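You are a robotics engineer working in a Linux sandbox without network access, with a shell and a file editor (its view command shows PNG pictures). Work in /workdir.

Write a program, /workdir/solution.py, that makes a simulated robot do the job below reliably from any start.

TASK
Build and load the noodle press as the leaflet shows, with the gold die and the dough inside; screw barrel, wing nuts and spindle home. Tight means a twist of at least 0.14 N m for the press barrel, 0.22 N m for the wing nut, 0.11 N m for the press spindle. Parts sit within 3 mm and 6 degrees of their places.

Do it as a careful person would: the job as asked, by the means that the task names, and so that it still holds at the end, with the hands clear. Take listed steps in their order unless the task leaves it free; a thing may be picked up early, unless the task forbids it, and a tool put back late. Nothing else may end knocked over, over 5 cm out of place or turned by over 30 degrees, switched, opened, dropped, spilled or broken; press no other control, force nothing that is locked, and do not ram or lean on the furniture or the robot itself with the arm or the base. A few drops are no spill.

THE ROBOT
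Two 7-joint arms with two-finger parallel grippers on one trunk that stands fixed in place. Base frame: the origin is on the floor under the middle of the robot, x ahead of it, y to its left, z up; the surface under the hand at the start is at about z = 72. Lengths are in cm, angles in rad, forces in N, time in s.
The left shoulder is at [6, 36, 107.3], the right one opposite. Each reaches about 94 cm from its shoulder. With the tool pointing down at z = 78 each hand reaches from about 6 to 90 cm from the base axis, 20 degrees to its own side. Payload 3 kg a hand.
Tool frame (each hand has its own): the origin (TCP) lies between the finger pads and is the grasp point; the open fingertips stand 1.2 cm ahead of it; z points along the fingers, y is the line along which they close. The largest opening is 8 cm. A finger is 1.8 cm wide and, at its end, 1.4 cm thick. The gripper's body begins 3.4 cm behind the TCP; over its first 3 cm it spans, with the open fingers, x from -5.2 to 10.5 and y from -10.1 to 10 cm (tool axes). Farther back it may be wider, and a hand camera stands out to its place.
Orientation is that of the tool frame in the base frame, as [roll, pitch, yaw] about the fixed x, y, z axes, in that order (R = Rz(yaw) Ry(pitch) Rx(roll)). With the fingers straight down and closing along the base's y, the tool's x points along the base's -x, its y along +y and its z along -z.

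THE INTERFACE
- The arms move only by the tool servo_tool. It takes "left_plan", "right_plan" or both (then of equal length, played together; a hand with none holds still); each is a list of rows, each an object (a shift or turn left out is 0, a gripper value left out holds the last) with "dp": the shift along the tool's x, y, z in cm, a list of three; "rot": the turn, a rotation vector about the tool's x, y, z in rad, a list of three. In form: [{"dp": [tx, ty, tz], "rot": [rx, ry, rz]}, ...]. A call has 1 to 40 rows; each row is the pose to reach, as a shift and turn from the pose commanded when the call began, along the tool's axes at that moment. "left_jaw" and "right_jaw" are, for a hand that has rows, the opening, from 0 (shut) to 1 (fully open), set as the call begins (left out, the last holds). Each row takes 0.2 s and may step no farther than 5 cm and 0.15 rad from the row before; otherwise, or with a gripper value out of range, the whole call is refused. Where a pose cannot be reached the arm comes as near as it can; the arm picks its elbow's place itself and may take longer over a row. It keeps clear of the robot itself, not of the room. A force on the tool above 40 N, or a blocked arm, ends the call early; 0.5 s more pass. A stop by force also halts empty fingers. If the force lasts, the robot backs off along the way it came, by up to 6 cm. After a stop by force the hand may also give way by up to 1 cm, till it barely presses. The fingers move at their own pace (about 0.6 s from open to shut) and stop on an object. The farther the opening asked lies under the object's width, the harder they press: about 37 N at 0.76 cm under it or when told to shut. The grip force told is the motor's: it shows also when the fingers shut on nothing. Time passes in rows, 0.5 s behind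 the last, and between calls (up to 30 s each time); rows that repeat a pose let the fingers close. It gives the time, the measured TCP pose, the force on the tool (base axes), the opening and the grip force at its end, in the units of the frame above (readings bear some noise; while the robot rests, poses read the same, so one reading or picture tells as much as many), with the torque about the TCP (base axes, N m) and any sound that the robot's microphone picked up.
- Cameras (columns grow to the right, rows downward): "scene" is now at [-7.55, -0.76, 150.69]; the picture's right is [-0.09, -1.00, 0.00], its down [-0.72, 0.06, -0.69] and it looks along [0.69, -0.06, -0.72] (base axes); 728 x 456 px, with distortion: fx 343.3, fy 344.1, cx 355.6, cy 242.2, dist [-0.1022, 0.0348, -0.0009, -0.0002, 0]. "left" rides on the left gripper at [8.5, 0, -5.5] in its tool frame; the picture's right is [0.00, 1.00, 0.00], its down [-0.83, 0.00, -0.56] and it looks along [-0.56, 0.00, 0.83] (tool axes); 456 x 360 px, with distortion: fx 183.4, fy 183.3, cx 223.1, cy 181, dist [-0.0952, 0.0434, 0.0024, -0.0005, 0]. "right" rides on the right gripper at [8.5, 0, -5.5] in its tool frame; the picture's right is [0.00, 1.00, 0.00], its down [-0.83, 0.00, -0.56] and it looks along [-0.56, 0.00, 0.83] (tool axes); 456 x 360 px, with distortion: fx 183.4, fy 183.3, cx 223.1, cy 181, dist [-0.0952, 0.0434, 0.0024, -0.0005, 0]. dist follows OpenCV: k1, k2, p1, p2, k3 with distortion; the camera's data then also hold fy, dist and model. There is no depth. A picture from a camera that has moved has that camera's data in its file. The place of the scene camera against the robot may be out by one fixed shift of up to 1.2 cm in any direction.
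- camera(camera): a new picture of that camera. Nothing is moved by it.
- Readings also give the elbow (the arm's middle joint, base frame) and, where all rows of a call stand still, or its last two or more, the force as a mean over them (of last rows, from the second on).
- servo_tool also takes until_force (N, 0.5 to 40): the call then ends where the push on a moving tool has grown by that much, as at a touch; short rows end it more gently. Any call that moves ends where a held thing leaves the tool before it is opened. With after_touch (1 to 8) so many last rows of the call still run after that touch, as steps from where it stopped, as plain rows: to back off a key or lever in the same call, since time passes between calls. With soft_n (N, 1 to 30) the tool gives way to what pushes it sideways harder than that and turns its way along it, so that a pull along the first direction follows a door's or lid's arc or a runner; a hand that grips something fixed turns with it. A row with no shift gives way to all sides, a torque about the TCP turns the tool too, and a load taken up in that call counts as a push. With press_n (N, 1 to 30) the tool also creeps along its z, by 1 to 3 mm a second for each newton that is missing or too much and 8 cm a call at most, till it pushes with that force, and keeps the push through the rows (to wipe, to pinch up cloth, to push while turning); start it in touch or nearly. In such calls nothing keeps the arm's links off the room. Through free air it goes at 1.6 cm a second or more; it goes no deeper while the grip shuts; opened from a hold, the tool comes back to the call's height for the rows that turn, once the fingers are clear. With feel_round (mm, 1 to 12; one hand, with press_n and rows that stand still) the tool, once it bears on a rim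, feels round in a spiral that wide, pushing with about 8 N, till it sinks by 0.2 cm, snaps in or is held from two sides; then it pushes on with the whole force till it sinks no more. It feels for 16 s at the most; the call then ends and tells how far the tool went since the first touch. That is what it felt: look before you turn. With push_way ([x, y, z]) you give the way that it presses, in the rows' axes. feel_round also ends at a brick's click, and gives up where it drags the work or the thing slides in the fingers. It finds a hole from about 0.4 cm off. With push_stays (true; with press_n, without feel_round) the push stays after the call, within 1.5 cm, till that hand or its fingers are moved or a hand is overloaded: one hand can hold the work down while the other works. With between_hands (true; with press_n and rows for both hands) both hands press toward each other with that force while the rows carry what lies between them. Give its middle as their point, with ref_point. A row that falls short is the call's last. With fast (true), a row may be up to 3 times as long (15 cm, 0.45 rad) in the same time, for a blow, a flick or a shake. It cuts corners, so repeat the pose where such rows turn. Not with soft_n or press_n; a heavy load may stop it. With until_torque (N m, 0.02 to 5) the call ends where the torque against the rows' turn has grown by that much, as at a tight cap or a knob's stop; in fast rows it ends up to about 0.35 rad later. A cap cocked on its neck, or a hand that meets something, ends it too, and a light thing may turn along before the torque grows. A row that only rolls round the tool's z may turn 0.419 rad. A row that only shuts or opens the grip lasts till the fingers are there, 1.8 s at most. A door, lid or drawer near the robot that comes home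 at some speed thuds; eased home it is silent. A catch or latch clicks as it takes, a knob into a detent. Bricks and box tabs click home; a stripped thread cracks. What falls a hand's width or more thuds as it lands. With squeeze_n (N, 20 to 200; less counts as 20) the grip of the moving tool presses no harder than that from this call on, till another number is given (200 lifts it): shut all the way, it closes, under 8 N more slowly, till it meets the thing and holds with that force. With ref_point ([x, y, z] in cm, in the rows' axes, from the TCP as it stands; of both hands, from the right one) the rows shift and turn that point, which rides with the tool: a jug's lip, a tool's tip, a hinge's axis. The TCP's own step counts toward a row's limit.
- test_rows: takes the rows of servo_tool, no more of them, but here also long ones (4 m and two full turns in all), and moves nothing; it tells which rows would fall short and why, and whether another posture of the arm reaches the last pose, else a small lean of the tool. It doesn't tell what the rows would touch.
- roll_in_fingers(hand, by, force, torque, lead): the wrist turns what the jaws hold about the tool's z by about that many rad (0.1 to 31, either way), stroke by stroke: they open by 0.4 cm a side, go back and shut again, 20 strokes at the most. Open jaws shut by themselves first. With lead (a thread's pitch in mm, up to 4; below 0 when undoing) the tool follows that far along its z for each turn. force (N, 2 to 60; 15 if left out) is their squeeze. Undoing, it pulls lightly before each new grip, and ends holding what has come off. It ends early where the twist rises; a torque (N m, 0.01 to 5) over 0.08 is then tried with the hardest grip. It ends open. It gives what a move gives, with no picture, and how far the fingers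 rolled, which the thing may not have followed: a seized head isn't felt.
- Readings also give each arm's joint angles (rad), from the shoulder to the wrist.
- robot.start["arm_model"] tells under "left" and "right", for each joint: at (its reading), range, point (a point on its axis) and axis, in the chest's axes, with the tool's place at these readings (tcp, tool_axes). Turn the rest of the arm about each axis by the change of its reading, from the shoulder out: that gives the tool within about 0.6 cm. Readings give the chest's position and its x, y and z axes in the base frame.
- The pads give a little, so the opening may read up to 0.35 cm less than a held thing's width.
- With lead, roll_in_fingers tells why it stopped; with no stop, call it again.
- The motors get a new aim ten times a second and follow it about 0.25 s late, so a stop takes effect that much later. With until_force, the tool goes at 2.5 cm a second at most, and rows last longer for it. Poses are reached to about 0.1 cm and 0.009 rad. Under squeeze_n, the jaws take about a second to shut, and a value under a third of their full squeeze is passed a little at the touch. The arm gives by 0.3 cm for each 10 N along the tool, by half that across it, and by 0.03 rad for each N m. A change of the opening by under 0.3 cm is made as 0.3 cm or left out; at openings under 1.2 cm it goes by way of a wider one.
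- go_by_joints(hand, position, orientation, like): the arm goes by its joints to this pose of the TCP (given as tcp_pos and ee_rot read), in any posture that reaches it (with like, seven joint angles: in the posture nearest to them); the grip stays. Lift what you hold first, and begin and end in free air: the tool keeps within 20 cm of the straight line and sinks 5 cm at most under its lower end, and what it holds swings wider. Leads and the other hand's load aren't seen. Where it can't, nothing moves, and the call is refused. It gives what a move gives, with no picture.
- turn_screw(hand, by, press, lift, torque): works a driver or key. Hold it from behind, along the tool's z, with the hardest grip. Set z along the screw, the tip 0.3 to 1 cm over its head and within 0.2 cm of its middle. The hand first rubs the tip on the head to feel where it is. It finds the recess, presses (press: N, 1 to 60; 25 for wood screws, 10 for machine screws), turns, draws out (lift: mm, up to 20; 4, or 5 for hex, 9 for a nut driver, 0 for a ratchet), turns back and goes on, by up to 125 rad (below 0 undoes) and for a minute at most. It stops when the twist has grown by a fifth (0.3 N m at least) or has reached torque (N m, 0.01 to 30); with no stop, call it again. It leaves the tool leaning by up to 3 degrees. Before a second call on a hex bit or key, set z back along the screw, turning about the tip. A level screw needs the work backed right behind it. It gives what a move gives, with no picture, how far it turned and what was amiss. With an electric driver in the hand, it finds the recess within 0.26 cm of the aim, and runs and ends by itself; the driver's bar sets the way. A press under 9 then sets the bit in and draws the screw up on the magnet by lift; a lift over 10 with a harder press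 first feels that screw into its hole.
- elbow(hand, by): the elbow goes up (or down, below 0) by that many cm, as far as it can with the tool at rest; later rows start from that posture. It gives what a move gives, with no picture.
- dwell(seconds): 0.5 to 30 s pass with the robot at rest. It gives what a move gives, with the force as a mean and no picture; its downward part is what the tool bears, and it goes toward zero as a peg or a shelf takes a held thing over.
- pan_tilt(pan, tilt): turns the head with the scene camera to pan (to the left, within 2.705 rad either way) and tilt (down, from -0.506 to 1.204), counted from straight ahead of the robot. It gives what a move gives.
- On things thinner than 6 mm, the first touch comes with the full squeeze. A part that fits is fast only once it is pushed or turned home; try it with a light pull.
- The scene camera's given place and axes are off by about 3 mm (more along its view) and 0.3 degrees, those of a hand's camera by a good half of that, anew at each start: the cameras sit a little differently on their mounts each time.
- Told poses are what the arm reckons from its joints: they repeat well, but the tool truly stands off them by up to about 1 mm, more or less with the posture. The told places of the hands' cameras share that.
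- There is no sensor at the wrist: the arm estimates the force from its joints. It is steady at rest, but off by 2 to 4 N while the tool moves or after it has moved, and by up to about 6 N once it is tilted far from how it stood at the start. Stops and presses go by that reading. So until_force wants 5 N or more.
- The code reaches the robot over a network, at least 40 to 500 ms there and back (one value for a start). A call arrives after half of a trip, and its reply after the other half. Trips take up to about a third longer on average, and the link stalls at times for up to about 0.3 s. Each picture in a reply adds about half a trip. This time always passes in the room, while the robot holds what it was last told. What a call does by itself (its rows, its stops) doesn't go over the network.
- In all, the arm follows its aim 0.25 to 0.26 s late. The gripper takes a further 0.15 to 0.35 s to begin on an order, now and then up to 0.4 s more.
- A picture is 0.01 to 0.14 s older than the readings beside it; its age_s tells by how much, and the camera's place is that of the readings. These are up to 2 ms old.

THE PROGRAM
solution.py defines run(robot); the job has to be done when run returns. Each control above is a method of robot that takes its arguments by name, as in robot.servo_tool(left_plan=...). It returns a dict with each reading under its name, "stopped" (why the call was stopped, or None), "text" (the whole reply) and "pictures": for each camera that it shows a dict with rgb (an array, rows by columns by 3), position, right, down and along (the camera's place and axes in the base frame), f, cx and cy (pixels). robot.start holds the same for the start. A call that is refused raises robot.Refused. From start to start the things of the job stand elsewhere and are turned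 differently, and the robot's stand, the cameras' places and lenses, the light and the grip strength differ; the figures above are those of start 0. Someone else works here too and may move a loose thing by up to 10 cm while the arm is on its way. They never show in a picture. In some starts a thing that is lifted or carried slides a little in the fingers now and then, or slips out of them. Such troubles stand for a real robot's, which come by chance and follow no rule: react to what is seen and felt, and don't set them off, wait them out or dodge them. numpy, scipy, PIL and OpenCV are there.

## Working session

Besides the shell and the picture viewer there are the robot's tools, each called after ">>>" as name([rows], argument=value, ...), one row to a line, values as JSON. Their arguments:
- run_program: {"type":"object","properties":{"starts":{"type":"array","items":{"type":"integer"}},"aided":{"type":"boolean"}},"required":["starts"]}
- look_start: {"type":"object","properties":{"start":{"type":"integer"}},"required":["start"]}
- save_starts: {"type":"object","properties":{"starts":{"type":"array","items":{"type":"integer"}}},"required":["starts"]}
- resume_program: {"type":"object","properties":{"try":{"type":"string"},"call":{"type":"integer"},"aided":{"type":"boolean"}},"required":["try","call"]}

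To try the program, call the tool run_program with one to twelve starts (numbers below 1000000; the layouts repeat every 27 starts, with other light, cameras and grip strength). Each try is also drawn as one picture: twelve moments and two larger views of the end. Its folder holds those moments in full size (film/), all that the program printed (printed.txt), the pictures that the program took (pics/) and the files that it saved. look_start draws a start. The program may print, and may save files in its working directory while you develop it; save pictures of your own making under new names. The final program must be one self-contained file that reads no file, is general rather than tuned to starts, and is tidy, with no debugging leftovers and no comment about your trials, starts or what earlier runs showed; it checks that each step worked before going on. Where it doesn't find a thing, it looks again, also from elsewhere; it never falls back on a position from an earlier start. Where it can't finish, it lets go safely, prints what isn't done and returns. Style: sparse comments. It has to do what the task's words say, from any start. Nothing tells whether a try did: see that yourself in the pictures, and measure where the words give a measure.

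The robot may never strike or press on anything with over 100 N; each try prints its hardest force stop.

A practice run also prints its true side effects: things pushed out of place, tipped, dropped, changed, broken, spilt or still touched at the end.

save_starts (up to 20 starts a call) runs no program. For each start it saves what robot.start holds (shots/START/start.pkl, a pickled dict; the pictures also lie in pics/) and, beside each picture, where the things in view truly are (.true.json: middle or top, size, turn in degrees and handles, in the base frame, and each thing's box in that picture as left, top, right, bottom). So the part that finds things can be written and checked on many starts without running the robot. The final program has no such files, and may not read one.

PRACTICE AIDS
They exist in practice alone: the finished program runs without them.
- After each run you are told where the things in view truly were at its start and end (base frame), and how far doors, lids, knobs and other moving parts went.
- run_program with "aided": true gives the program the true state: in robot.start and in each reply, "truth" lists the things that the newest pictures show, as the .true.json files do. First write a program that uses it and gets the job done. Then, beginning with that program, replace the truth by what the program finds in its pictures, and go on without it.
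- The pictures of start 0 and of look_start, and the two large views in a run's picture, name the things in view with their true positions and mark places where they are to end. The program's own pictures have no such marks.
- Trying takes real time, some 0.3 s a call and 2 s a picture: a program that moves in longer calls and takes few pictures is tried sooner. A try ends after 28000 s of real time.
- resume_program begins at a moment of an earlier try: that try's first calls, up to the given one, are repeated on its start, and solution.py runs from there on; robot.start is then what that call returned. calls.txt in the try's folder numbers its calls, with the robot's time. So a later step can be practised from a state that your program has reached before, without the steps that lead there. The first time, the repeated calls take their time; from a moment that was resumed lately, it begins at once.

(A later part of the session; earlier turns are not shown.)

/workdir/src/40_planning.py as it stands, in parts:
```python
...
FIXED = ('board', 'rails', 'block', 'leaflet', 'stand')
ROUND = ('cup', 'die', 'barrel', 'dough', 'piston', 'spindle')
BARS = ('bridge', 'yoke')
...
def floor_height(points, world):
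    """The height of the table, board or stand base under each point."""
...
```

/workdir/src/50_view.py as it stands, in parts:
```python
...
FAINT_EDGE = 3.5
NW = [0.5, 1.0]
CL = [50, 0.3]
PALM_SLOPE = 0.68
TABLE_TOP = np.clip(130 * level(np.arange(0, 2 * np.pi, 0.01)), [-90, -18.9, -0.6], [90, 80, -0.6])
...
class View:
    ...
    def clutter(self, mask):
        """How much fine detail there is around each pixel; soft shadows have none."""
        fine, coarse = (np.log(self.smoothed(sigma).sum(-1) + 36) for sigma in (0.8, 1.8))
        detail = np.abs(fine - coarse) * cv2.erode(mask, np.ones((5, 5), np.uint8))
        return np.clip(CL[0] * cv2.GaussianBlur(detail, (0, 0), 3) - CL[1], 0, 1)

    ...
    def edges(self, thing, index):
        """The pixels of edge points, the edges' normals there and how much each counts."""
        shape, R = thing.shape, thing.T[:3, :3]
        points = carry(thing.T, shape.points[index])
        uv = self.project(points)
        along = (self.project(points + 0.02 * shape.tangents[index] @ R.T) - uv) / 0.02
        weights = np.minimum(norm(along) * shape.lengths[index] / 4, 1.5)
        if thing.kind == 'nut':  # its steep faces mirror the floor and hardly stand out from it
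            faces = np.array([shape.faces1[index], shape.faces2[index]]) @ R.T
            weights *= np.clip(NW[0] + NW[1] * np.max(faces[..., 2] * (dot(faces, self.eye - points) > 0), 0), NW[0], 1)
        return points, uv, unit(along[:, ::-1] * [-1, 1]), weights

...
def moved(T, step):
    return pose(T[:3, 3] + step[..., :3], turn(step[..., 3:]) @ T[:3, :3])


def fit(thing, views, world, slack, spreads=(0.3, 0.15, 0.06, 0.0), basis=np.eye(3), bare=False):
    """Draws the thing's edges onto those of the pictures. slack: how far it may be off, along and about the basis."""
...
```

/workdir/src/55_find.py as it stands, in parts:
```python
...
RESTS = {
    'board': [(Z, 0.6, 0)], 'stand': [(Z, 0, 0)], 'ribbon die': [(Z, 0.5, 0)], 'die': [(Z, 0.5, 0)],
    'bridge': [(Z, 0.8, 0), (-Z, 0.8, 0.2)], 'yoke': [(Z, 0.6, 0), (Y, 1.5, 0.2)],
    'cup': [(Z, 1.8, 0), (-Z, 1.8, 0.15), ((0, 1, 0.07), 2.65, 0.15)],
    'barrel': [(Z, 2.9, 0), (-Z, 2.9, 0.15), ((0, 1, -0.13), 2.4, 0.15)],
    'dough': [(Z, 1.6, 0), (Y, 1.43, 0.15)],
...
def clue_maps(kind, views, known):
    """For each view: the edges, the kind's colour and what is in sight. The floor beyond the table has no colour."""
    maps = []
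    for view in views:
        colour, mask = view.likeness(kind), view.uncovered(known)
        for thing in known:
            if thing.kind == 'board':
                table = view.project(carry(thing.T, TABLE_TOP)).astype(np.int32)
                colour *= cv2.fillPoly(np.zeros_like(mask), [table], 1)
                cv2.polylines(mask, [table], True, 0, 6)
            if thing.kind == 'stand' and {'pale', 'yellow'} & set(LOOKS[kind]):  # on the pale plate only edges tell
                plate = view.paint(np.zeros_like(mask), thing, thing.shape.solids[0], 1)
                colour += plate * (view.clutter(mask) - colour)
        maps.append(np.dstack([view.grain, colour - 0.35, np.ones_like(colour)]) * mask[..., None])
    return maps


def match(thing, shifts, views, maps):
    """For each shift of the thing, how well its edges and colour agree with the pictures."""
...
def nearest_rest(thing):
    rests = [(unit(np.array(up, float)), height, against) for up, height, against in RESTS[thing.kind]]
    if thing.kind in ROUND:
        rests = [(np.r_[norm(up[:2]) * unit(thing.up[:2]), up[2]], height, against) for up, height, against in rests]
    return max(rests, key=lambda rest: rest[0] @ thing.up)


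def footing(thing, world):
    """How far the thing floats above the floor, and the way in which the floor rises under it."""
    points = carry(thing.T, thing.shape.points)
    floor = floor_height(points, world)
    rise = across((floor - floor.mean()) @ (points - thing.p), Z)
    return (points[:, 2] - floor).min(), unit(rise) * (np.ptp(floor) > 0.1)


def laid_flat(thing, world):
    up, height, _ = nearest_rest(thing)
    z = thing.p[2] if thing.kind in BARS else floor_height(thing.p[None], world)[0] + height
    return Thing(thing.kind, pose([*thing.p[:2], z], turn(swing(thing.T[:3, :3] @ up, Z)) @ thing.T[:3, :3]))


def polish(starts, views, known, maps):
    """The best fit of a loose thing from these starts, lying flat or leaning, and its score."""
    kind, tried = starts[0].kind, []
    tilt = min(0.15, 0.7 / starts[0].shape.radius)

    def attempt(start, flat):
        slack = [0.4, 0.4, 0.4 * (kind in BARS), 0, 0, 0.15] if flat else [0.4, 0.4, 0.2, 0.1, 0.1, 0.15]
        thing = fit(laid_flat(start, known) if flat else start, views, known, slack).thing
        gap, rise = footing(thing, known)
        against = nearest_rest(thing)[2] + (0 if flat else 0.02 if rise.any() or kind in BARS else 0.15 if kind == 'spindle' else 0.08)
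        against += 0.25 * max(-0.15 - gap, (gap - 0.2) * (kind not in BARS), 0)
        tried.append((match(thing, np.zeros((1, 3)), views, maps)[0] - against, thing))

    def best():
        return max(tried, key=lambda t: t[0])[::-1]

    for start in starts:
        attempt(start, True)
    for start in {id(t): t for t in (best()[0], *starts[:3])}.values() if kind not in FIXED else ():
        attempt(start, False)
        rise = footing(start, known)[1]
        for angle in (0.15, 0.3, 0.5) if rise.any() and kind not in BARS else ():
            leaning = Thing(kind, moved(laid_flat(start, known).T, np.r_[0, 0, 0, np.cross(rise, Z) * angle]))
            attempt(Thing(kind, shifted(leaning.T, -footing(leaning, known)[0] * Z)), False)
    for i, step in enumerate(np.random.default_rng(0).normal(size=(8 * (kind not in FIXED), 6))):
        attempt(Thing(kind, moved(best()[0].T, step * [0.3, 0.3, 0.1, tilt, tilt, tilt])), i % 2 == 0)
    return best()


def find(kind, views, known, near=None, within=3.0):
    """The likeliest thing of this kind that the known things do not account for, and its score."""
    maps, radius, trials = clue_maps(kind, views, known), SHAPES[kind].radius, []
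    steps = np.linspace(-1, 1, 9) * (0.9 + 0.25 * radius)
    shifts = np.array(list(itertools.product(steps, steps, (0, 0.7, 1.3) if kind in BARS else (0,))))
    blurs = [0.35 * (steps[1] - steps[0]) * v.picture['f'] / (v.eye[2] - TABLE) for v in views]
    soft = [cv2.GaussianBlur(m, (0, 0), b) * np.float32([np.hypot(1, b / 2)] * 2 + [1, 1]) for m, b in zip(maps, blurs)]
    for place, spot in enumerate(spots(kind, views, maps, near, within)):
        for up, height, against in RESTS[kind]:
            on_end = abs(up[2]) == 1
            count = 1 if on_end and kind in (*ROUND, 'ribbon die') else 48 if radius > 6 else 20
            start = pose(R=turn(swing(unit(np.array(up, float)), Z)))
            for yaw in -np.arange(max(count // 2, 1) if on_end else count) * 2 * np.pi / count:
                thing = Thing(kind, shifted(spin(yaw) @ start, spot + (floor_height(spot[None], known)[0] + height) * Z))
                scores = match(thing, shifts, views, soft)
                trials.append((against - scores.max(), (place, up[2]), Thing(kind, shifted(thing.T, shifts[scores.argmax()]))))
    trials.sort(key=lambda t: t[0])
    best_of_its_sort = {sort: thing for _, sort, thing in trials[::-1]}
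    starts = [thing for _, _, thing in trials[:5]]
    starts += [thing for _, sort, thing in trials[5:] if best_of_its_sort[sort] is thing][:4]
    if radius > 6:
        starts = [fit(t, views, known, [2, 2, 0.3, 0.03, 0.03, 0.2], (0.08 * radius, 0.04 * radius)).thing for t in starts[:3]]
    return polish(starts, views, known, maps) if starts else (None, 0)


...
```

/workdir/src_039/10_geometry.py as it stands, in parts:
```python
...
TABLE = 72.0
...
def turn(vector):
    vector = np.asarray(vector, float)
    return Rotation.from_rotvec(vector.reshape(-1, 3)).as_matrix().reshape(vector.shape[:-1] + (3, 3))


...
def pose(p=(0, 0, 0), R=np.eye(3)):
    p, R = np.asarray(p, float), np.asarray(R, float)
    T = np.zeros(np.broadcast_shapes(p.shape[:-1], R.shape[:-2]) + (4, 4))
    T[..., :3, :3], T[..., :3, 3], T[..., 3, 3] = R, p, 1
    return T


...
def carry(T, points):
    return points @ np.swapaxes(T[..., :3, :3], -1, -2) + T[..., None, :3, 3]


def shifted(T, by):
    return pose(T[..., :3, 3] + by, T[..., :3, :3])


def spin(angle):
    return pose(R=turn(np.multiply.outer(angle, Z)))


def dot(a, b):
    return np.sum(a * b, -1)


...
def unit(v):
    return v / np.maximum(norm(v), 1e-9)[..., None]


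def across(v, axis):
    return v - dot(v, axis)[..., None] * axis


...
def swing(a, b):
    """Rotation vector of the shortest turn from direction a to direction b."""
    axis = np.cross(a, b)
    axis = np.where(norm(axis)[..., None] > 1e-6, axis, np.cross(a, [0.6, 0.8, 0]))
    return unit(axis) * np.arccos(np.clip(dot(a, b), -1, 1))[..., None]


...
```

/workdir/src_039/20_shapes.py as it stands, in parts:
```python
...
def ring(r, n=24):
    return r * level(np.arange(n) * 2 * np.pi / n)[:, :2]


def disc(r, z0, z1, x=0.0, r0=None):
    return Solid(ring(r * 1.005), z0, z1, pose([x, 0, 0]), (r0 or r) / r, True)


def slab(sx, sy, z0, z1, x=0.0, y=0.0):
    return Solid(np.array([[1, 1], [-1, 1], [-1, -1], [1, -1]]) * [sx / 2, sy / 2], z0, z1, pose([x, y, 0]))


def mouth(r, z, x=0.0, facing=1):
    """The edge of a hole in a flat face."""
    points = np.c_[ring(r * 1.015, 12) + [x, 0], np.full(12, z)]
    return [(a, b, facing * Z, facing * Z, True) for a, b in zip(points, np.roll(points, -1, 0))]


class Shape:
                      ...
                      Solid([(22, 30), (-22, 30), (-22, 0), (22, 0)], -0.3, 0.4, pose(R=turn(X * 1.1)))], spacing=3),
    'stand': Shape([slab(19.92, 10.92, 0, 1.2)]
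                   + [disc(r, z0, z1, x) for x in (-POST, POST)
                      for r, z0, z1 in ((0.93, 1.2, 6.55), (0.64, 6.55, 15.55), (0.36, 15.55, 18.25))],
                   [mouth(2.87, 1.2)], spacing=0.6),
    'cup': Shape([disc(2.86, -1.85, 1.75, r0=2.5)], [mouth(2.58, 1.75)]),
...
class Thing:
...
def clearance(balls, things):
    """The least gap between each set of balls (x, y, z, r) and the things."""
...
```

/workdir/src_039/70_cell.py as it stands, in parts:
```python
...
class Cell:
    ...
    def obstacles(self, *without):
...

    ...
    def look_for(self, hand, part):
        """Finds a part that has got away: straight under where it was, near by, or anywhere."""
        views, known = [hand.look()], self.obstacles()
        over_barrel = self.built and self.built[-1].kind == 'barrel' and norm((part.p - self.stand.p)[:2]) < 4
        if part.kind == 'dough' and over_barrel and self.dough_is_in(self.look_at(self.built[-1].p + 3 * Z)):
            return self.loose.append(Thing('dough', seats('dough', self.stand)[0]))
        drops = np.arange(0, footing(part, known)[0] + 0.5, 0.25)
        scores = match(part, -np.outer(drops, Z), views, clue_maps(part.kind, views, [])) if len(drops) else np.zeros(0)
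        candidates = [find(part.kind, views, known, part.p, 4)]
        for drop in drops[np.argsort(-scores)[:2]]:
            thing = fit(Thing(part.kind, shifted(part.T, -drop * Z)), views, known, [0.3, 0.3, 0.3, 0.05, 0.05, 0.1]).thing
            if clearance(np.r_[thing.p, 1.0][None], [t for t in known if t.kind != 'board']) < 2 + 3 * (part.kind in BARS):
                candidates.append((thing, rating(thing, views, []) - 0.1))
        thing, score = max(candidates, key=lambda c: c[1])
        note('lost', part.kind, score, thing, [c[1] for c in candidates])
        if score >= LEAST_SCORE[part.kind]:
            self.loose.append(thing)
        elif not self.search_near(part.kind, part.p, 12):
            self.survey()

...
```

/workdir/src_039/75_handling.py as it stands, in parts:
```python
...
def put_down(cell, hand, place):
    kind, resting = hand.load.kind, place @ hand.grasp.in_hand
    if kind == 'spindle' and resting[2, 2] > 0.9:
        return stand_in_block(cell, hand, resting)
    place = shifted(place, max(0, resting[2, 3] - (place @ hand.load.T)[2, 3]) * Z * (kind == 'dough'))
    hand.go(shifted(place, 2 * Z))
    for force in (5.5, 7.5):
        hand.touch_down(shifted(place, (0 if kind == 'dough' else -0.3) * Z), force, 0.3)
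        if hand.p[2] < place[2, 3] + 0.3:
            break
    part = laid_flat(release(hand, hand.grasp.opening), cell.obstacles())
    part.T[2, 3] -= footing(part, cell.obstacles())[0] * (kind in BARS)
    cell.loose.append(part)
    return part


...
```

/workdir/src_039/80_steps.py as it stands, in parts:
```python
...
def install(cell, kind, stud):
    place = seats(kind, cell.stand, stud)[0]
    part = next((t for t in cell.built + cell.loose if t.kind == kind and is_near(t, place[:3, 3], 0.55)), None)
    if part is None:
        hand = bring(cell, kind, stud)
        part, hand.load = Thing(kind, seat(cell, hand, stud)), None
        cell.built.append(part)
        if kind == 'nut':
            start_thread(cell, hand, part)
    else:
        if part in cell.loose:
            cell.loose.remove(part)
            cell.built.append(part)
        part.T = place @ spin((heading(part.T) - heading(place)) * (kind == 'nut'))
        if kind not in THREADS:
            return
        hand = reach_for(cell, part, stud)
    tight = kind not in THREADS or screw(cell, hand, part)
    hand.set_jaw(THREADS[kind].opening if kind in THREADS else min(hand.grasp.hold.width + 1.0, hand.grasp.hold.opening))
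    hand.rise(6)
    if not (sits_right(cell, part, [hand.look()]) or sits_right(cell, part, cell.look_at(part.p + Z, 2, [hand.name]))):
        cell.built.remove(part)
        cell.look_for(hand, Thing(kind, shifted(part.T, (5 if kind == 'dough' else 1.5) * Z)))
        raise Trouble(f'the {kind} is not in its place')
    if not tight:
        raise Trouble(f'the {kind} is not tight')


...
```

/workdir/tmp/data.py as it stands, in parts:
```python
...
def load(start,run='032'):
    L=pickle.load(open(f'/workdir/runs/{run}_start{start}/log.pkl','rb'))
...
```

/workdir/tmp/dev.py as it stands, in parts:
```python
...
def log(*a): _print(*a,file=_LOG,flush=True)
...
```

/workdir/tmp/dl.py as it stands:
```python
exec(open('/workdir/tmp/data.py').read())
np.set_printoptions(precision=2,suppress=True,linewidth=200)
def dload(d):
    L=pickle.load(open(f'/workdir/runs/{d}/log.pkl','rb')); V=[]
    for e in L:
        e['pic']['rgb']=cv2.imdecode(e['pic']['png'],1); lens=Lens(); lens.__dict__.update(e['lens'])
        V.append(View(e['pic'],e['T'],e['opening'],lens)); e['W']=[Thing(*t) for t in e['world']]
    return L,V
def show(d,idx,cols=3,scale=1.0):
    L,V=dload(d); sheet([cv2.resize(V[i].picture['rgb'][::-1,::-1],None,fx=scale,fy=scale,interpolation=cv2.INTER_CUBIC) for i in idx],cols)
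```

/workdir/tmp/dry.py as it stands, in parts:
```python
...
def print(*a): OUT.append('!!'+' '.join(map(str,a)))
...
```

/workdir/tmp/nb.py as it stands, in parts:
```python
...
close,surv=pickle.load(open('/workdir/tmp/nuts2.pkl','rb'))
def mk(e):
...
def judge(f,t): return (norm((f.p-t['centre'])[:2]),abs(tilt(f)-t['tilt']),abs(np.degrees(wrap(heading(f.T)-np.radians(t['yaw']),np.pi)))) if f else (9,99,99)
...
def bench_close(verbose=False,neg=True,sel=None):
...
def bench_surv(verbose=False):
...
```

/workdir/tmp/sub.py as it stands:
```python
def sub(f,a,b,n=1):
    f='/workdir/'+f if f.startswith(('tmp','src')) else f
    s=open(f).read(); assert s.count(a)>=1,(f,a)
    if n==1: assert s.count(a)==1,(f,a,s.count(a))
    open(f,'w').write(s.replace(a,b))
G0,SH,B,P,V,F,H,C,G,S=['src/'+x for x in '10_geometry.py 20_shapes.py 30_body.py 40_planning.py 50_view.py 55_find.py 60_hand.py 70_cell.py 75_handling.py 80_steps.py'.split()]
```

View /workdir/tmp/v.png

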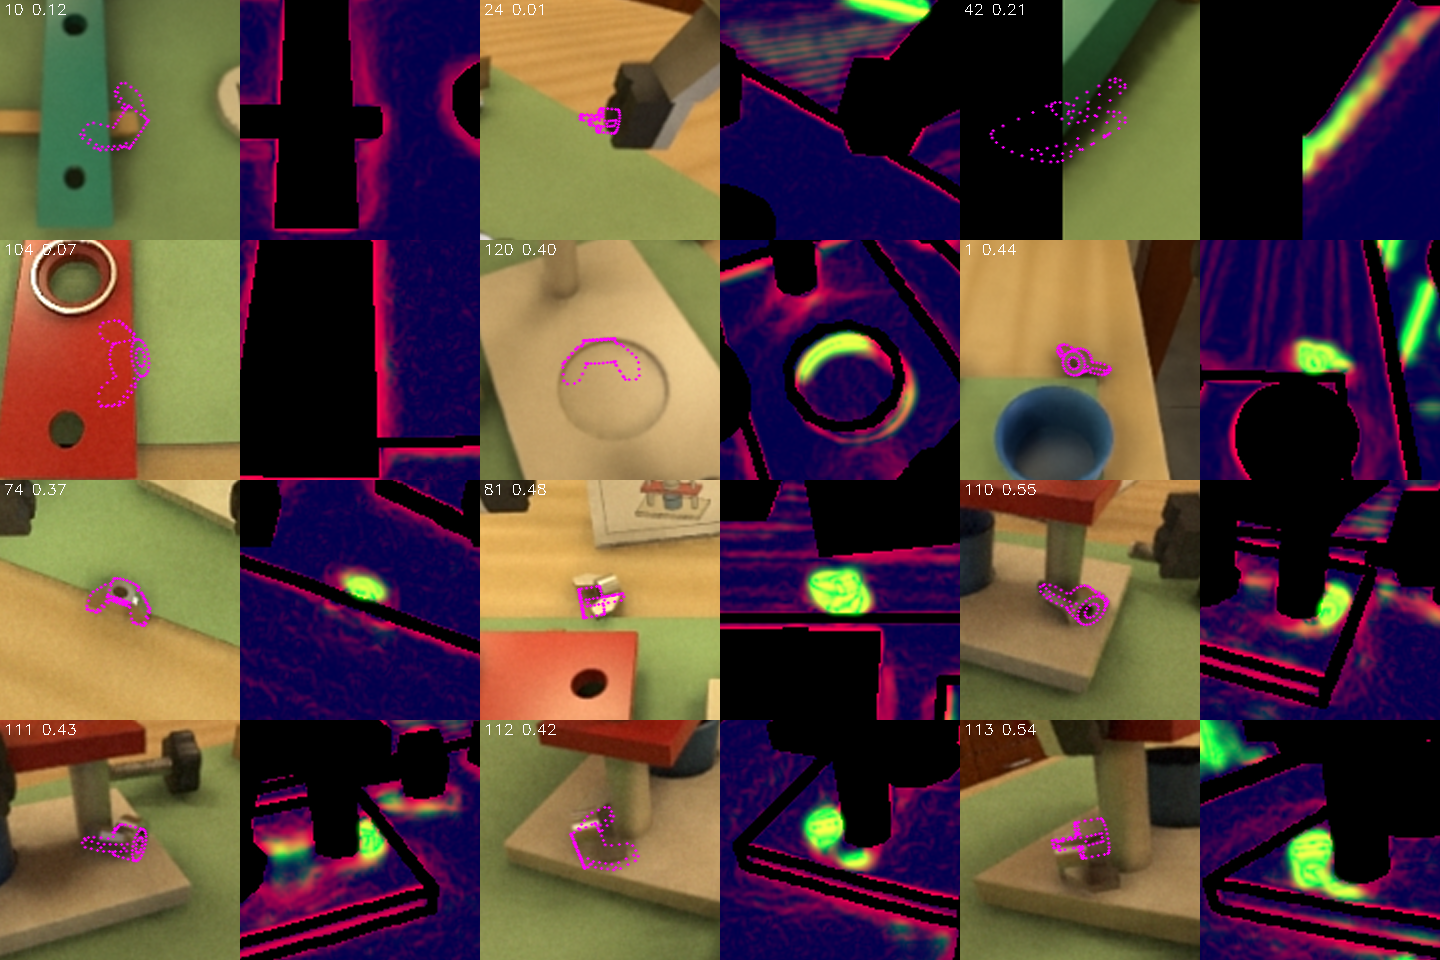

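```bash
cd /workdir; cat > tmp/e1.py <<'E'
exec(open('/workdir/tmp/sub.py').read())
sub(SH,'''    'stand': Shape([slab(19.92, 10.92, 0, 1.2)]
''','''    'stand': Shape([slab(19.92, 10.92, 0, 1.2), disc(2.9, 1.1, 1.2)]
''')
sub(SH,'''(0.36, 15.55, 18.25))],
                   [mouth(2.87, 1.2)], spacing=0.6),''','''(0.36, 15.55, 18.25))], spacing=0.6),''')
sub(F,'''        for thing in known:
            if thing.kind == 'board':''','''        if kind == 'nut':
            colour = VAR(colour, view.clutter(mask))
        for thing in known:
            if thing.kind == 'board':''')
sub(V,'CL = [50, 0.3]','CL = [50, 0.3]\nVAR = lambda a, b: a')
E
python3 tmp/e1.py; export OMP_NUM_THREADS=1; python3 -c "
exec(open('/workdir/tmp/nb.py').read()); 
for VAR in (lambda a,b:(a+b)/2, lambda a,b:b): bench_close()" > tmp/p2.txt 2>&1 &
python3 -c "
exec(open('/workdir/tmp/nb.py').read()); 
for VAR in (lambda a,b:a, np.maximum): bench_close()"; wait; cat tmp/p2.txt
```

```text
120 22 score [0.39 0.42 0.59] err [0.09 0.23 0.78] tilt>12: 1 yaw>10: 1
90 60 score [0.48 0.6  0.75] err [0.12 0.2  1.46] tilt>12: 0 yaw>10: 1
0 15 score [0.52 0.54 0.57] err [0.07 0.14 0.17] tilt>12: 0 yaw>10: 0
150 15 score [0.33 0.35 0.45] err [0.34 0.73 0.94] tilt>12: 14 yaw>10: 9
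80 7 score [0.5  0.56 0.69] err [0.11 0.55 1.13] tilt>12: 0 yaw>10: 2
plate 4 score [0.42 0.42 0.49] err [0.77 1.66 1.93] tilt>12: 0 yaw>10: 2
neg [0.51 0.46 0.42 0.35 0.34 0.32 0.3  0.3 ] 0.13848883070181417 103s
120 22 score [0.53 0.63 0.71] err [0.09 0.18 0.72] tilt>12: 1 yaw>10: 1
90 60 score [0.57 0.66 0.79] err [0.12 0.2  0.82] tilt>12: 1 yaw>10: 1
0 15 score [0.69 0.7  0.72] err [0.07 0.14 0.18] tilt>12: 0 yaw>10: 0
150 15 score [0.37 0.43 0.51] err [0.52 0.92 1.2 ] tilt>12: 14 yaw>10: 6
80 7 score [0.5  0.53 0.73] err [0.13 0.7  1.18] tilt>12: 1 yaw>10: 3
plate 4 score [0.42 0.42 0.49] err [0.77 1.66 1.93] tilt>12: 0 yaw>10: 2
neg [0.51 0.47 0.45 0.44 0.43 0.39 0.37 0.36] 0.21098821227030878 117s
120 22 score [0.39 0.53 0.64] err [0.09 0.24 0.33] tilt>12: 1 yaw>10: 1
90 60 score [0.56 0.64 0.76] err [0.12 0.2  0.37] tilt>12: 0 yaw>10: 0
0 15 score [0.61 0.62 0.65] err [0.07 0.14 0.18] tilt>12: 0 yaw>10: 0
150 15 score [0.36 0.37 0.44] err [0.35 0.63 0.94] tilt>12: 14 yaw>10: 8
80 7 score [0.44 0.49 0.68] err [0.12 0.7  1.18] tilt>12: 1 yaw>10: 3
plate 4 score [0.42 0.42 0.49] err [0.77 1.66 1.93] tilt>12: 0 yaw>10: 2
neg [0.36 0.34 0.33 0.32 0.32 0.31 0.31 0.28] 0.13618159071895158 109s
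120 22 score [0.48 0.61 0.7 ] err [0.09 0.17 0.24] tilt>12: 1 yaw>10: 1
90 60 score [0.56 0.63 0.75] err [0.12 0.2  0.82] tilt>12: 1 yaw>10: 1
0 15 score [0.68 0.69 0.72] err [0.07 0.14 0.18] tilt>12: 0 yaw>10: 0
150 15 score [0.24 0.4  0.49] err [0.4  0.81 1.2 ] tilt>12: 14 yaw>10: 7
80 7 score [0.49 0.53 0.66] err [0.12 1.13 1.17] tilt>12: 0 yaw>10: 3
plate 4 score [0.42 0.42 0.49] err [0.77 1.66 1.93] tilt>12: 0 yaw>10: 2
neg [0.45 0.45 0.44 0.43 0.39 0.36 0.36 0.35] 0.18463593251232902 109s
```

```bash
cd /workdir; cat > tmp/e1.py <<'E'
exec(open('/workdir/tmp/sub.py').read())
sub(F,"colour = VAR(colour, view.clutter(mask))","colour = (colour + view.clutter(mask)) / 2")
sub(V,'\nCL = [50, 0.3]\nVAR = lambda a, b: a','')
sub(V,'np.clip(CL[0] * cv2.GaussianBlur(detail, (0, 0), 3) - CL[1], 0, 1)','np.clip(50 * cv2.GaussianBlur(detail, (0, 0), 3) - 0.3, 0, 1)')
sub(V,'\nNW = [0.5, 1.0]','')
sub(V,'np.clip(NW[0] + NW[1] * np.max(faces[..., 2] * (dot(faces, self.eye - points) > 0), 0), NW[0], 1)','0.5 + np.max(faces[..., 2] * (dot(faces, self.eye - points) > 0), 0).clip(0, 0.5)')
E
python3 tmp/e1.py; cat >> tmp/nb.py <<'E'
PAIRS=[(74,75),(76,77),(78,79),(80,83),(84,90),(95,96),(97,98),(77,99),(87,88),(86,89),(88,89),(110,111),(111,112),(112,113),(110,113),(0,1),(2,3),(56,57)]
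def bench_pairs(true=False):
    t0=time.time(); ok=0
    for pr in PAIRS:
        c=close[pr[0]]; t=c['t']; V=[mk(close[n]['E'][0]) for n in pr]; W=[Thing(*w) for w in close[pr[1]]['world'] if w[0]!='nut' or w[1][2,3]>80]
        f,sc=find('nut',V,W,np.array(t['centre']),2.5); j=judge(f,t); out=''
        if true:
            maps=clue_maps('nut',V,W); r=[]
            for sx in (1,-1):
              for roll in ((0.35,-0.35) if t['tilt']<100 else (0,)):
                g=fit(Thing('nut',pose(t['centre'],turn(Z*np.radians(t['yaw']))@turn(X*sx*np.radians(t['tilt']))@turn(Z*roll))),V,W,[.3,.3,.2,.1,.1,.1]).thing
                r.append((match(g,np.zeros((1,3)),V,maps)[0],footing(g,W)[0],*judge(g,t)))
            out=np.array(max(r))
        ok+=j[0]<.4 and j[1]<15 and j[2]<15
        print(pr,t['tilt'],'sc %.2f'%sc,np.array(j),out)
    print(ok,len(PAIRS),'%.0fs'%(time.time()-t0))
E
export OMP_NUM_THREADS=1; python3 -c "
exec(open('/workdir/tmp/nb.py').read()); bench_surv(True)" > tmp/p2.txt 2>&1 &
python3 -c "
exec(open('/workdir/tmp/nb.py').read()); bench_pairs(True)"; wait; cat tmp/p2.txt
```

```text
(74, 75) 153 sc 0.39 [ 0.51 51.75  2.61] [0.33 0.05 0.04 0.36 0.2 ]
(76, 77) 153 sc 0.48 [ 0.53 67.46 33.72] [0.59 0.11 0.11 0.2  0.37]
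(78, 79) 153 sc 0.41 [0.04 1.72 2.34] [0.47 0.13 0.03 0.51 0.36]
(80, 83) 153 sc 0.37 [ 0.18 25.49 30.38] [ 0.49 -0.14  0.1   0.5   0.04]
(84, 90) 153 sc 0.35 [ 0.33 66.39  2.84] [0.58 0.07 0.05 5.47 2.04]
(95, 96) 153 sc 0.55 [0.21 4.28 0.28] [0.61 0.12 0.16 0.93 0.78]
(97, 98) 153 sc 0.25 [ 0.3  51.84 29.07] [0.32 0.07 0.07 0.11 1.81]
(77, 99) 153 sc 0.39 [ 0.62 69.72 27.98] [0.49 0.04 0.14 0.74 0.52]
(87, 88) 77 sc 0.69 [0.1  0.31 1.04] [0.7  0.07 0.09 0.3  1.16]
(86, 89) 77 sc 0.56 [0.07 1.21 1.07] [0.58 0.03 0.06 1.14 1.11]
(88, 89) 77 sc 0.62 [0.1  0.81 2.85] [0.63 0.04 0.1  1.34 1.47]
(110, 111) 90 sc 0.63 [0.44 0.   6.97] [0.59 0.26 0.08 0.91 1.43]
(111, 112) 90 sc 0.45 [0.16 0.   0.79] [0.45 0.14 0.09 1.29 0.03]
(112, 113) 90 sc 0.43 [1.01 0.   3.76] [ 0.5  -0.08  0.06  0.55  2.73]
(110, 113) 90 sc 0.58 [0.23 0.   4.19] [0.54 0.23 0.13 0.22 0.34]
(0, 1) 123 sc 0.55 [0.03 0.02 0.11] [ 0.57 -0.01  0.03  0.07  0.17]
(2, 3) 123 sc 0.52 [0.06 0.02 0.66] [ 0.55 -0.04  0.08  0.24  0.5 ]
(56, 57) 123 sc 0.52 [0.09 0.02 0.66] [ 0.55 -0.    0.07  0.33  0.61]
10 18 30s
036_start10 7 [59.1, -36.3, 72.7] 123 sc 0.44 [0.21 0.02 0.07] [ 58.96 -36.45  72.7 ]
  neg 036_start16 7 0.37 [95.32 38.01 72.82] 90
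  neg 036_start16 113 0.38 [94.07 37.43 72.82] 90
  neg 036_start17 7 0.39 [93.96 37.53 72.82] 90
  neg 036_start17 62 0.36 [93.79 37.45 72.82] 90
036_start4 24 [87.7, -4.2, 73.4] 90 sc 0.41 [0.15 0.   1.11] [87.58 -4.28 73.42]
039_start10 76 [59.1, -36.3, 72.7] 123 sc 0.48 [0.2  0.02 0.29] [ 58.97 -36.45  72.7 ]
039_start19 7 [86.7, -11.6, 73.4] 90 sc 0.56 [ 0.25 90.    2.61] [ 86.46 -11.56  73.65]
039_start19 23 [88.1, -11.7, 73.0] 153 sc 0.20 [ 0.27 83.18 21.07] [ 87.88 -11.55  73.29]
039_start25 70 [75.1, -11.0, 74.8] 90 sc 0.44 [36.45 32.98 76.09] [63.89 23.68 73.3 ]
  neg 039_start25 70 0.44 [63.89 23.68 73.3 ] 123
  neg 039_start8 136 0.54 [71.44  6.39 73.42] 90
survey 45 found 44 score [0.2  0.41 0.44 0.48 0.51 0.53] 0.6970260882355143 tilt>12: 2 yaw>15: 1 neg [0.54 0.44 0.39 0.38 0.37 0.36] 293s
```

```bash
cd /workdir; cat > tmp/e1.py <<'E'
exec(open('/workdir/tmp/sub.py').read())
sub(F,'''    """How far the thing floats above the floor, and the way in which the floor rises under it."""
    points = carry(thing.T, thing.shape.points)
    floor = floor_height(points, world)
    rise = across((floor - floor.mean()) @ (points - thing.p), Z)
    return (points[:, 2] - floor).min(), unit(rise) * (np.ptp(floor) > 0.1)
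''','''    """How far the thing floats above the floor."""
    points = carry(thing.T, thing.shape.points)
    return (points[:, 2] - floor_height(points, world)).min()


def lean_axis(point, radius, world):
    """The axis about which a thing at this point could lean on an edge or a rail; zero on even ground."""
    around = np.vstack([ring(share * radius, 16) for share in (0.3, 0.6, 0.9)])
    height = sum(clearance(np.c_[point[:2] + around, np.tile([TABLE + z, 0.1], (48, 1))][:, None], world) < 0 for z in (0.3, 1.2))
    return np.cross(unit(np.r_[(height - height.mean()) @ around, 0]), Z)
''')
sub(F,'''    kind, tried = starts[0].kind, []
    tilt = min(0.15, 0.7 / starts[0].shape.radius)
''','''    kind, radius, tried = starts[0].kind, starts[0].shape.radius, []
    tilt = min(0.15, 0.7 / radius)
''')
sub(F,'''        gap, rise = footing(thing, known)
        against = nearest_rest(thing)[2] + (0 if flat else 0.02 if rise.any() or kind in BARS else 0.15 if kind == 'spindle' else 0.08)
''','''        gap, against = footing(thing, known), nearest_rest(thing)[2]
        if not flat:
            uneven = kind in BARS or lean_axis(thing.p, radius, known).any()
            against = 0.02 + 0.6 * against if uneven else against + (0.15 if kind == 'spindle' else 0.08)
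''')
sub(F,'''        attempt(start, True)
    for start in {id(t): t for t in (best()[0], *starts[:3])}.values() if kind not in FIXED else ():
        attempt(start, False)
        rise = footing(start, known)[1]
        for angle in (0.15, 0.3, 0.5) if rise.any() and kind not in BARS else ():
            leaning = Thing(kind, moved(laid_flat(start, known).T, np.r_[0, 0, 0, np.cross(rise, Z) * angle]))
            attempt(Thing(kind, shifted(leaning.T, -footing(leaning, known)[0] * Z)), False)
''','''        attempt(start, nearest_rest(start)[0] @ start.up > 0.99)
    for start in {id(t): t for t in (best()[0], *starts[:3])}.values() if kind not in FIXED else ():
        attempt(start, False)
        axis = lean_axis(start.p, radius, known)
        for angle in (0.15, 0.3, 0.5) if axis.any() and kind not in BARS else ():
            leaning = Thing(kind, moved(laid_flat(start, known).T, np.r_[0, 0, 0, axis * angle]))
            attempt(Thing(kind, shifted(leaning.T, -footing(leaning, known) * Z)), False)
''')
sub(F,'''    shifts = np.array(list(itertools.product(steps, steps, (0, 0.7, 1.3) if kind in BARS else (0,))))
''','''    around = np.array(list(itertools.product(steps, steps, (0, 0.7, 1.3) if kind in BARS else (0,))))
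''')
sub(F,'''        for up, height, against in RESTS[kind]:
            on_end = abs(up[2]) == 1
            count = 1 if on_end and kind in (*ROUND, 'ribbon die') else 48 if radius > 6 else 20
            start = pose(R=turn(swing(unit(np.array(up, float)), Z)))
            for yaw in -np.arange(max(count // 2, 1) if on_end else count) * 2 * np.pi / count:
                thing = Thing(kind, shifted(spin(yaw) @ start, spot + (floor_height(spot[None], known)[0] + height) * Z))
                scores = match(thing, shifts, views, soft)
                trials.append((against - scores.max(), (place, up[2]), Thing(kind, shifted(thing.T, shifts[scores.argmax()]))))
''','''        floor = floor_height(spot + around, known if radius < 6 else [t for t in known if t.kind == 'board'])
        shifts, axis = around + np.outer(floor - floor.min(), Z), lean_axis(spot, radius, known) * (radius < 6)
        for (up, height, against), lean in itertools.product(RESTS[kind], (0, 0.45) if axis.any() else (0,)):
            on_end = abs(up[2]) == 1
            count = 1 if on_end and kind in (*ROUND, 'ribbon die') else 48 if radius > 6 else 20
            start = pose(R=turn(swing(unit(np.array(up, float)), Z)))
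            for yaw in -np.arange(max(count // 2, 1) if on_end else count) * 2 * np.pi / count:
                thing = Thing(kind, pose(spot + (floor.min() + height) * Z, turn(axis * lean)) @ spin(yaw) @ start)
                scores = match(thing, shifts, views, soft) - against / (1 + lean)
                trials.append((-scores.max(), (place, up[2], lean), Thing(kind, shifted(thing.T, shifts[scores.argmax()]))))
''')
sub(F,"if best_of_its_sort[sort] is thing][:4]","if best_of_its_sort[sort] is thing][:6]")
sub(C,"footing(part, known)[0]","footing(part, known)")
sub(G,"footing(part, cell.obstacles())[0]","footing(part, cell.obstacles())")
E
python3 tmp/e1.py; export OMP_NUM_THREADS=1; python3 -c "
exec(open('/workdir/tmp/nb.py').read()); bench_close()" > tmp/p2.txt 2>&1 &
python3 -c "
exec(open('/workdir/tmp/nb.py').read()); bench_pairs(True)"; wait; cat tmp/p2.txt
```

```text
120 22 score [0.39 0.53 0.64] err [0.09 0.24 0.59] tilt>12: 2 yaw>10: 1
90 60 score [0.55 0.62 0.76] err [0.12 0.2  0.93] tilt>12: 0 yaw>10: 1
0 15 score [0.61 0.62 0.65] err [0.07 0.14 0.18] tilt>12: 0 yaw>10: 0
150 15 score [0.37 0.4  0.44] err [0.33 0.45 0.97] tilt>12: 8 yaw>10: 7
80 7 score [0.45 0.48 0.67] err [0.13 0.71 1.2 ] tilt>12: 1 yaw>10: 2
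plate 4 score [0.46 0.46 0.5 ] err [0.71 1.58 1.93] tilt>12: 0 yaw>10: 2
neg [0.36 0.34 0.32 0.32 0.31 0.31 0.31 0.29] 0.14447536241290515 151sTraceback (most recent call last):
  File "<string>", line 2, in <module>
    exec(open('/workdir/tmp/nb.py').read()); bench_pairs(True)
                                             ~~~~~~~~~~~^^^^^^
  File "<string>", line 57, in bench_pairs
IndexError: invalid index to scalar variable.
```

```bash
cd /workdir; sed -i 's/footing(g,W)\[0\]/footing(g,W)/' tmp/nb.py; export OMP_NUM_THREADS=1; python3 -c "
exec(open('/workdir/tmp/nb.py').read()); bench_pairs(True)"
```

```text
(74, 75) 153 sc 0.45 [  0.58 113.52   1.48] [0.33 0.05 0.04 0.36 0.2 ]
(76, 77) 153 sc 0.55 [0.23 3.08 7.5 ] [0.59 0.11 0.11 0.2  0.37]
(78, 79) 153 sc 0.39 [ 0.09 10.12  3.68] [0.47 0.13 0.03 0.51 0.36]
(80, 83) 153 sc 0.45 [0.1  1.54 0.06] [ 0.49 -0.14  0.1   0.5   0.04]
(84, 90) 153 sc 0.55 [0.05 5.69 2.02] [0.58 0.07 0.05 5.47 2.04]
(95, 96) 153 sc 0.57 [0.17 2.01 0.63] [0.61 0.12 0.16 0.93 0.78]
(97, 98) 153 sc 0.24 [ 0.67 63.    6.03] [0.32 0.07 0.07 0.11 1.81]
(77, 99) 153 sc 0.49 [0.28 7.03 8.21] [0.49 0.04 0.14 0.74 0.52]
(87, 88) 77 sc 0.69 [0.09 0.14 1.16] [0.7  0.07 0.09 0.3  1.16]
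(86, 89) 77 sc 0.56 [0.07 1.77 0.6 ] [0.58 0.03 0.06 1.14 1.11]
(88, 89) 77 sc 0.62 [0.1  0.85 2.83] [0.63 0.04 0.1  1.34 1.47]
(110, 111) 90 sc 0.64 [ 0.19  4.78 13.26] [0.59 0.26 0.08 0.91 1.43]
(111, 112) 90 sc 0.46 [0.17 1.02 6.71] [0.45 0.14 0.09 1.29 0.03]
(112, 113) 90 sc 0.51 [0.53 1.46 0.26] [ 0.5  -0.08  0.06  0.55  2.73]
(110, 113) 90 sc 0.59 [0.07 2.25 2.74] [0.54 0.23 0.13 0.22 0.34]
(0, 1) 123 sc 0.55 [0.03 0.02 0.11] [ 0.57 -0.01  0.03  0.07  0.17]
(2, 3) 123 sc 0.52 [0.06 0.02 0.66] [ 0.55 -0.04  0.08  0.24  0.5 ]
(56, 57) 123 sc 0.52 [0.09 0.02 0.66] [ 0.55 -0.    0.07  0.33  0.61]
15 18 39s
```

```bash
cd /workdir; python3 - <<'E'
import glob,re,pickle,numpy as np
for d in sorted(glob.glob('runs/039_start*')):
    L=open(d+'/log.txt').read().split('\n'); R=pickle.load(open(d+'/readings.pkl','rb'))
    for i,l in enumerate(L):
        m=re.search(r'#(\d+) .* grip dough',l)
        if m:
            c=int(m[1]); held=[x.split()[5]+'/'+x.split()[-1] for x in L[i+1:i+6] if 'held dough' in x]
            print(d[5:],[(r['opening'],r['grasp_force']) for r in R if c<=r['call']<c+7 and 'opening' in r],held)
S=[]
for d in sorted(glob.glob('runs/039_start*')):
    for l in open(d+'/log.txt'):
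        m=re.search(r'stand stand ([\d.]+) .* y(-?[\d.]+) ERR \[ *(\S+) +(\S+) *\] t\d+ y(-?\d+) ([\d.]+)',l)
        if m:
            sh,y,ex,ey,ty,si=map(float,m.groups()); S.append((sh,np.hypot(ex,ey),abs((y-ty+90)%180-90),si))
S=np.array(S); bad=(S[:,1]>.45)|(S[:,2]>2.5); np.set_printoptions(precision=2,suppress=True,linewidth=200)
print(len(S)); print('bad',S[bad].tolist()); g=S[~bad]; print('good low',g[np.argsort(g[:,0])][:16].round(2).tolist())
E
```

```text
039_start1 [(2.8, 0.9), (4.56, 0.0), (4.56, 0.0)] ['0.53/0.16', '0.58/0.17']
039_start1 [(2.76, 1.2), (4.56, 0.1), (4.56, 0.1)] ['0.58/0.20', '0.61/0.22']
039_start1 [(2.76, 2.3), (2.76, 2.6), (2.8, 2.7), (4.6, 0.0)] ['0.58/0.28', '0.60/0.31']
039_start1 [(2.84, 1.2), (2.84, 0.5), (2.88, 2.0), (2.88, 2.7)] ['0.65/0.60', '0.65/0.39']
039_start10 [(2.76, 0.5), (2.76, 1.3), (2.76, 0.9), (2.76, 1.0)] ['0.57/0.50', '0.47/0.22']
039_start11 [(2.68, 0.4), (2.68, 0.2), (2.68, 0.0), (2.68, 0.3)] ['0.48/0.64', '0.51/0.46']
039_start16 [(2.51, 1.6), (4.64, 0.1), (4.64, 0.0)] ['0.37/0.24', '0.40/0.28']
039_start16 [(2.62, 0.6), (2.62, 0.6), (2.62, 0.1)] ['0.49/0.38', '0.52/0.33', '0.53/0.34']
039_start17 [(2.83, 1.6), (2.8, 0.0), (4.59, 0.1)] ['0.64/0.71', '0.19/-0.22', '0.16/-0.25']
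039_start17 [(2.66, 1.8), (2.66, 2.3), (2.66, 1.6), (2.66, 2.0)] ['0.58/0.53', '0.53/0.45']
039_start19 [(2.83, 0.7), (2.83, 0.3), (2.83, 0.9), (2.82, 0.3)] ['0.50/0.63', '0.57/0.52']
039_start2 [(2.64, 1.2), (2.64, 1.6), (2.64, 2.0), (4.66, 0.1), (4.66, 0.2)] ['0.50/0.45']
039_start2 [(2.83, 0.7), (2.83, 0.8), (2.83, 0.9), (2.83, 0.4)] ['0.56/0.60', '0.60/0.42']
039_start21 [(2.66, 1.7), (2.66, 1.8), (2.66, 1.9), (2.66, 1.3)] ['0.56/0.69', '0.62/0.46']
039_start25 [(2.66, 1.8), (2.66, 2.2), (2.66, 1.7), (2.66, 1.8), (4.56, 0.1)] ['0.48/0.65']
039_start25 [(2.83, 1.5), (2.86, 3.0), (2.86, 2.8)] ['0.53/0.67', '0.61/0.59', '0.57/0.43']
039_start33 [(2.66, 1.3), (2.66, 1.7), (2.66, 1.0), (2.69, 2.8)] ['0.54/0.54', '0.52/0.37']
039_start4 [(2.86, 0.6), (2.86, 1.1), (2.86, 0.7), (2.86, 0.4)] ['0.58/0.66', '0.56/0.36']
039_start8 [(2.82, 0.7), (2.89, 2.3), (2.89, 2.6), (2.89, 3.3)] ['0.58/0.37', '0.63/0.38']
267
bad [[0.22, 0.15231546211727817, 5.0, 205.01], [0.24, 1.2432618388738552, 0.29999999999999716, 706.6], [0.28, 0.9202173656261873, 0.4000000000000057, 247.09], [0.43, 0.5531726674375733, 0.4000000000000057, 211.96], [0.21, 0.7102112361825881, 0.5, 709.96], [0.28, 0.5508175741568165, 0.29999999999999716, 214.57], [0.14, 0.61400325732035, 2.5999999999999943, 720.73], [0.0, 1.977321420508057, 4.400000000000006, 0.0], [0.25, 1.586190404711868, 3.0, 115.54], [0.26, 1.6419500601419035, 1.5, 176.93]]
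good low [[0.0, 0.06, 0.0, 0.0], [0.0, 0.08, 0.0, 0.0], [0.0, 0.12, 0.5, 0.0], [0.0, 0.14, 0.1, 0.0], [0.0, 0.08, 0.0, 0.0], [0.0, 0.07, 0.3, 0.0], [0.0, 0.13, 0.1, 0.0], [0.0, 0.08, 0.3, 0.0], [0.0, 0.12, 0.0, 0.0], [0.0, 0.08, 0.0, 0.0], [0.0, 0.04, 0.2, 0.0], [0.0, 0.12, 0.3, 0.0], [0.0, 0.02, 0.0, 0.0], [0.0, 0.02, 0.2, 0.0], [0.0, 0.05, 0.2, 0.0], [0.35, 0.33, 0.3, 741.27]]
```

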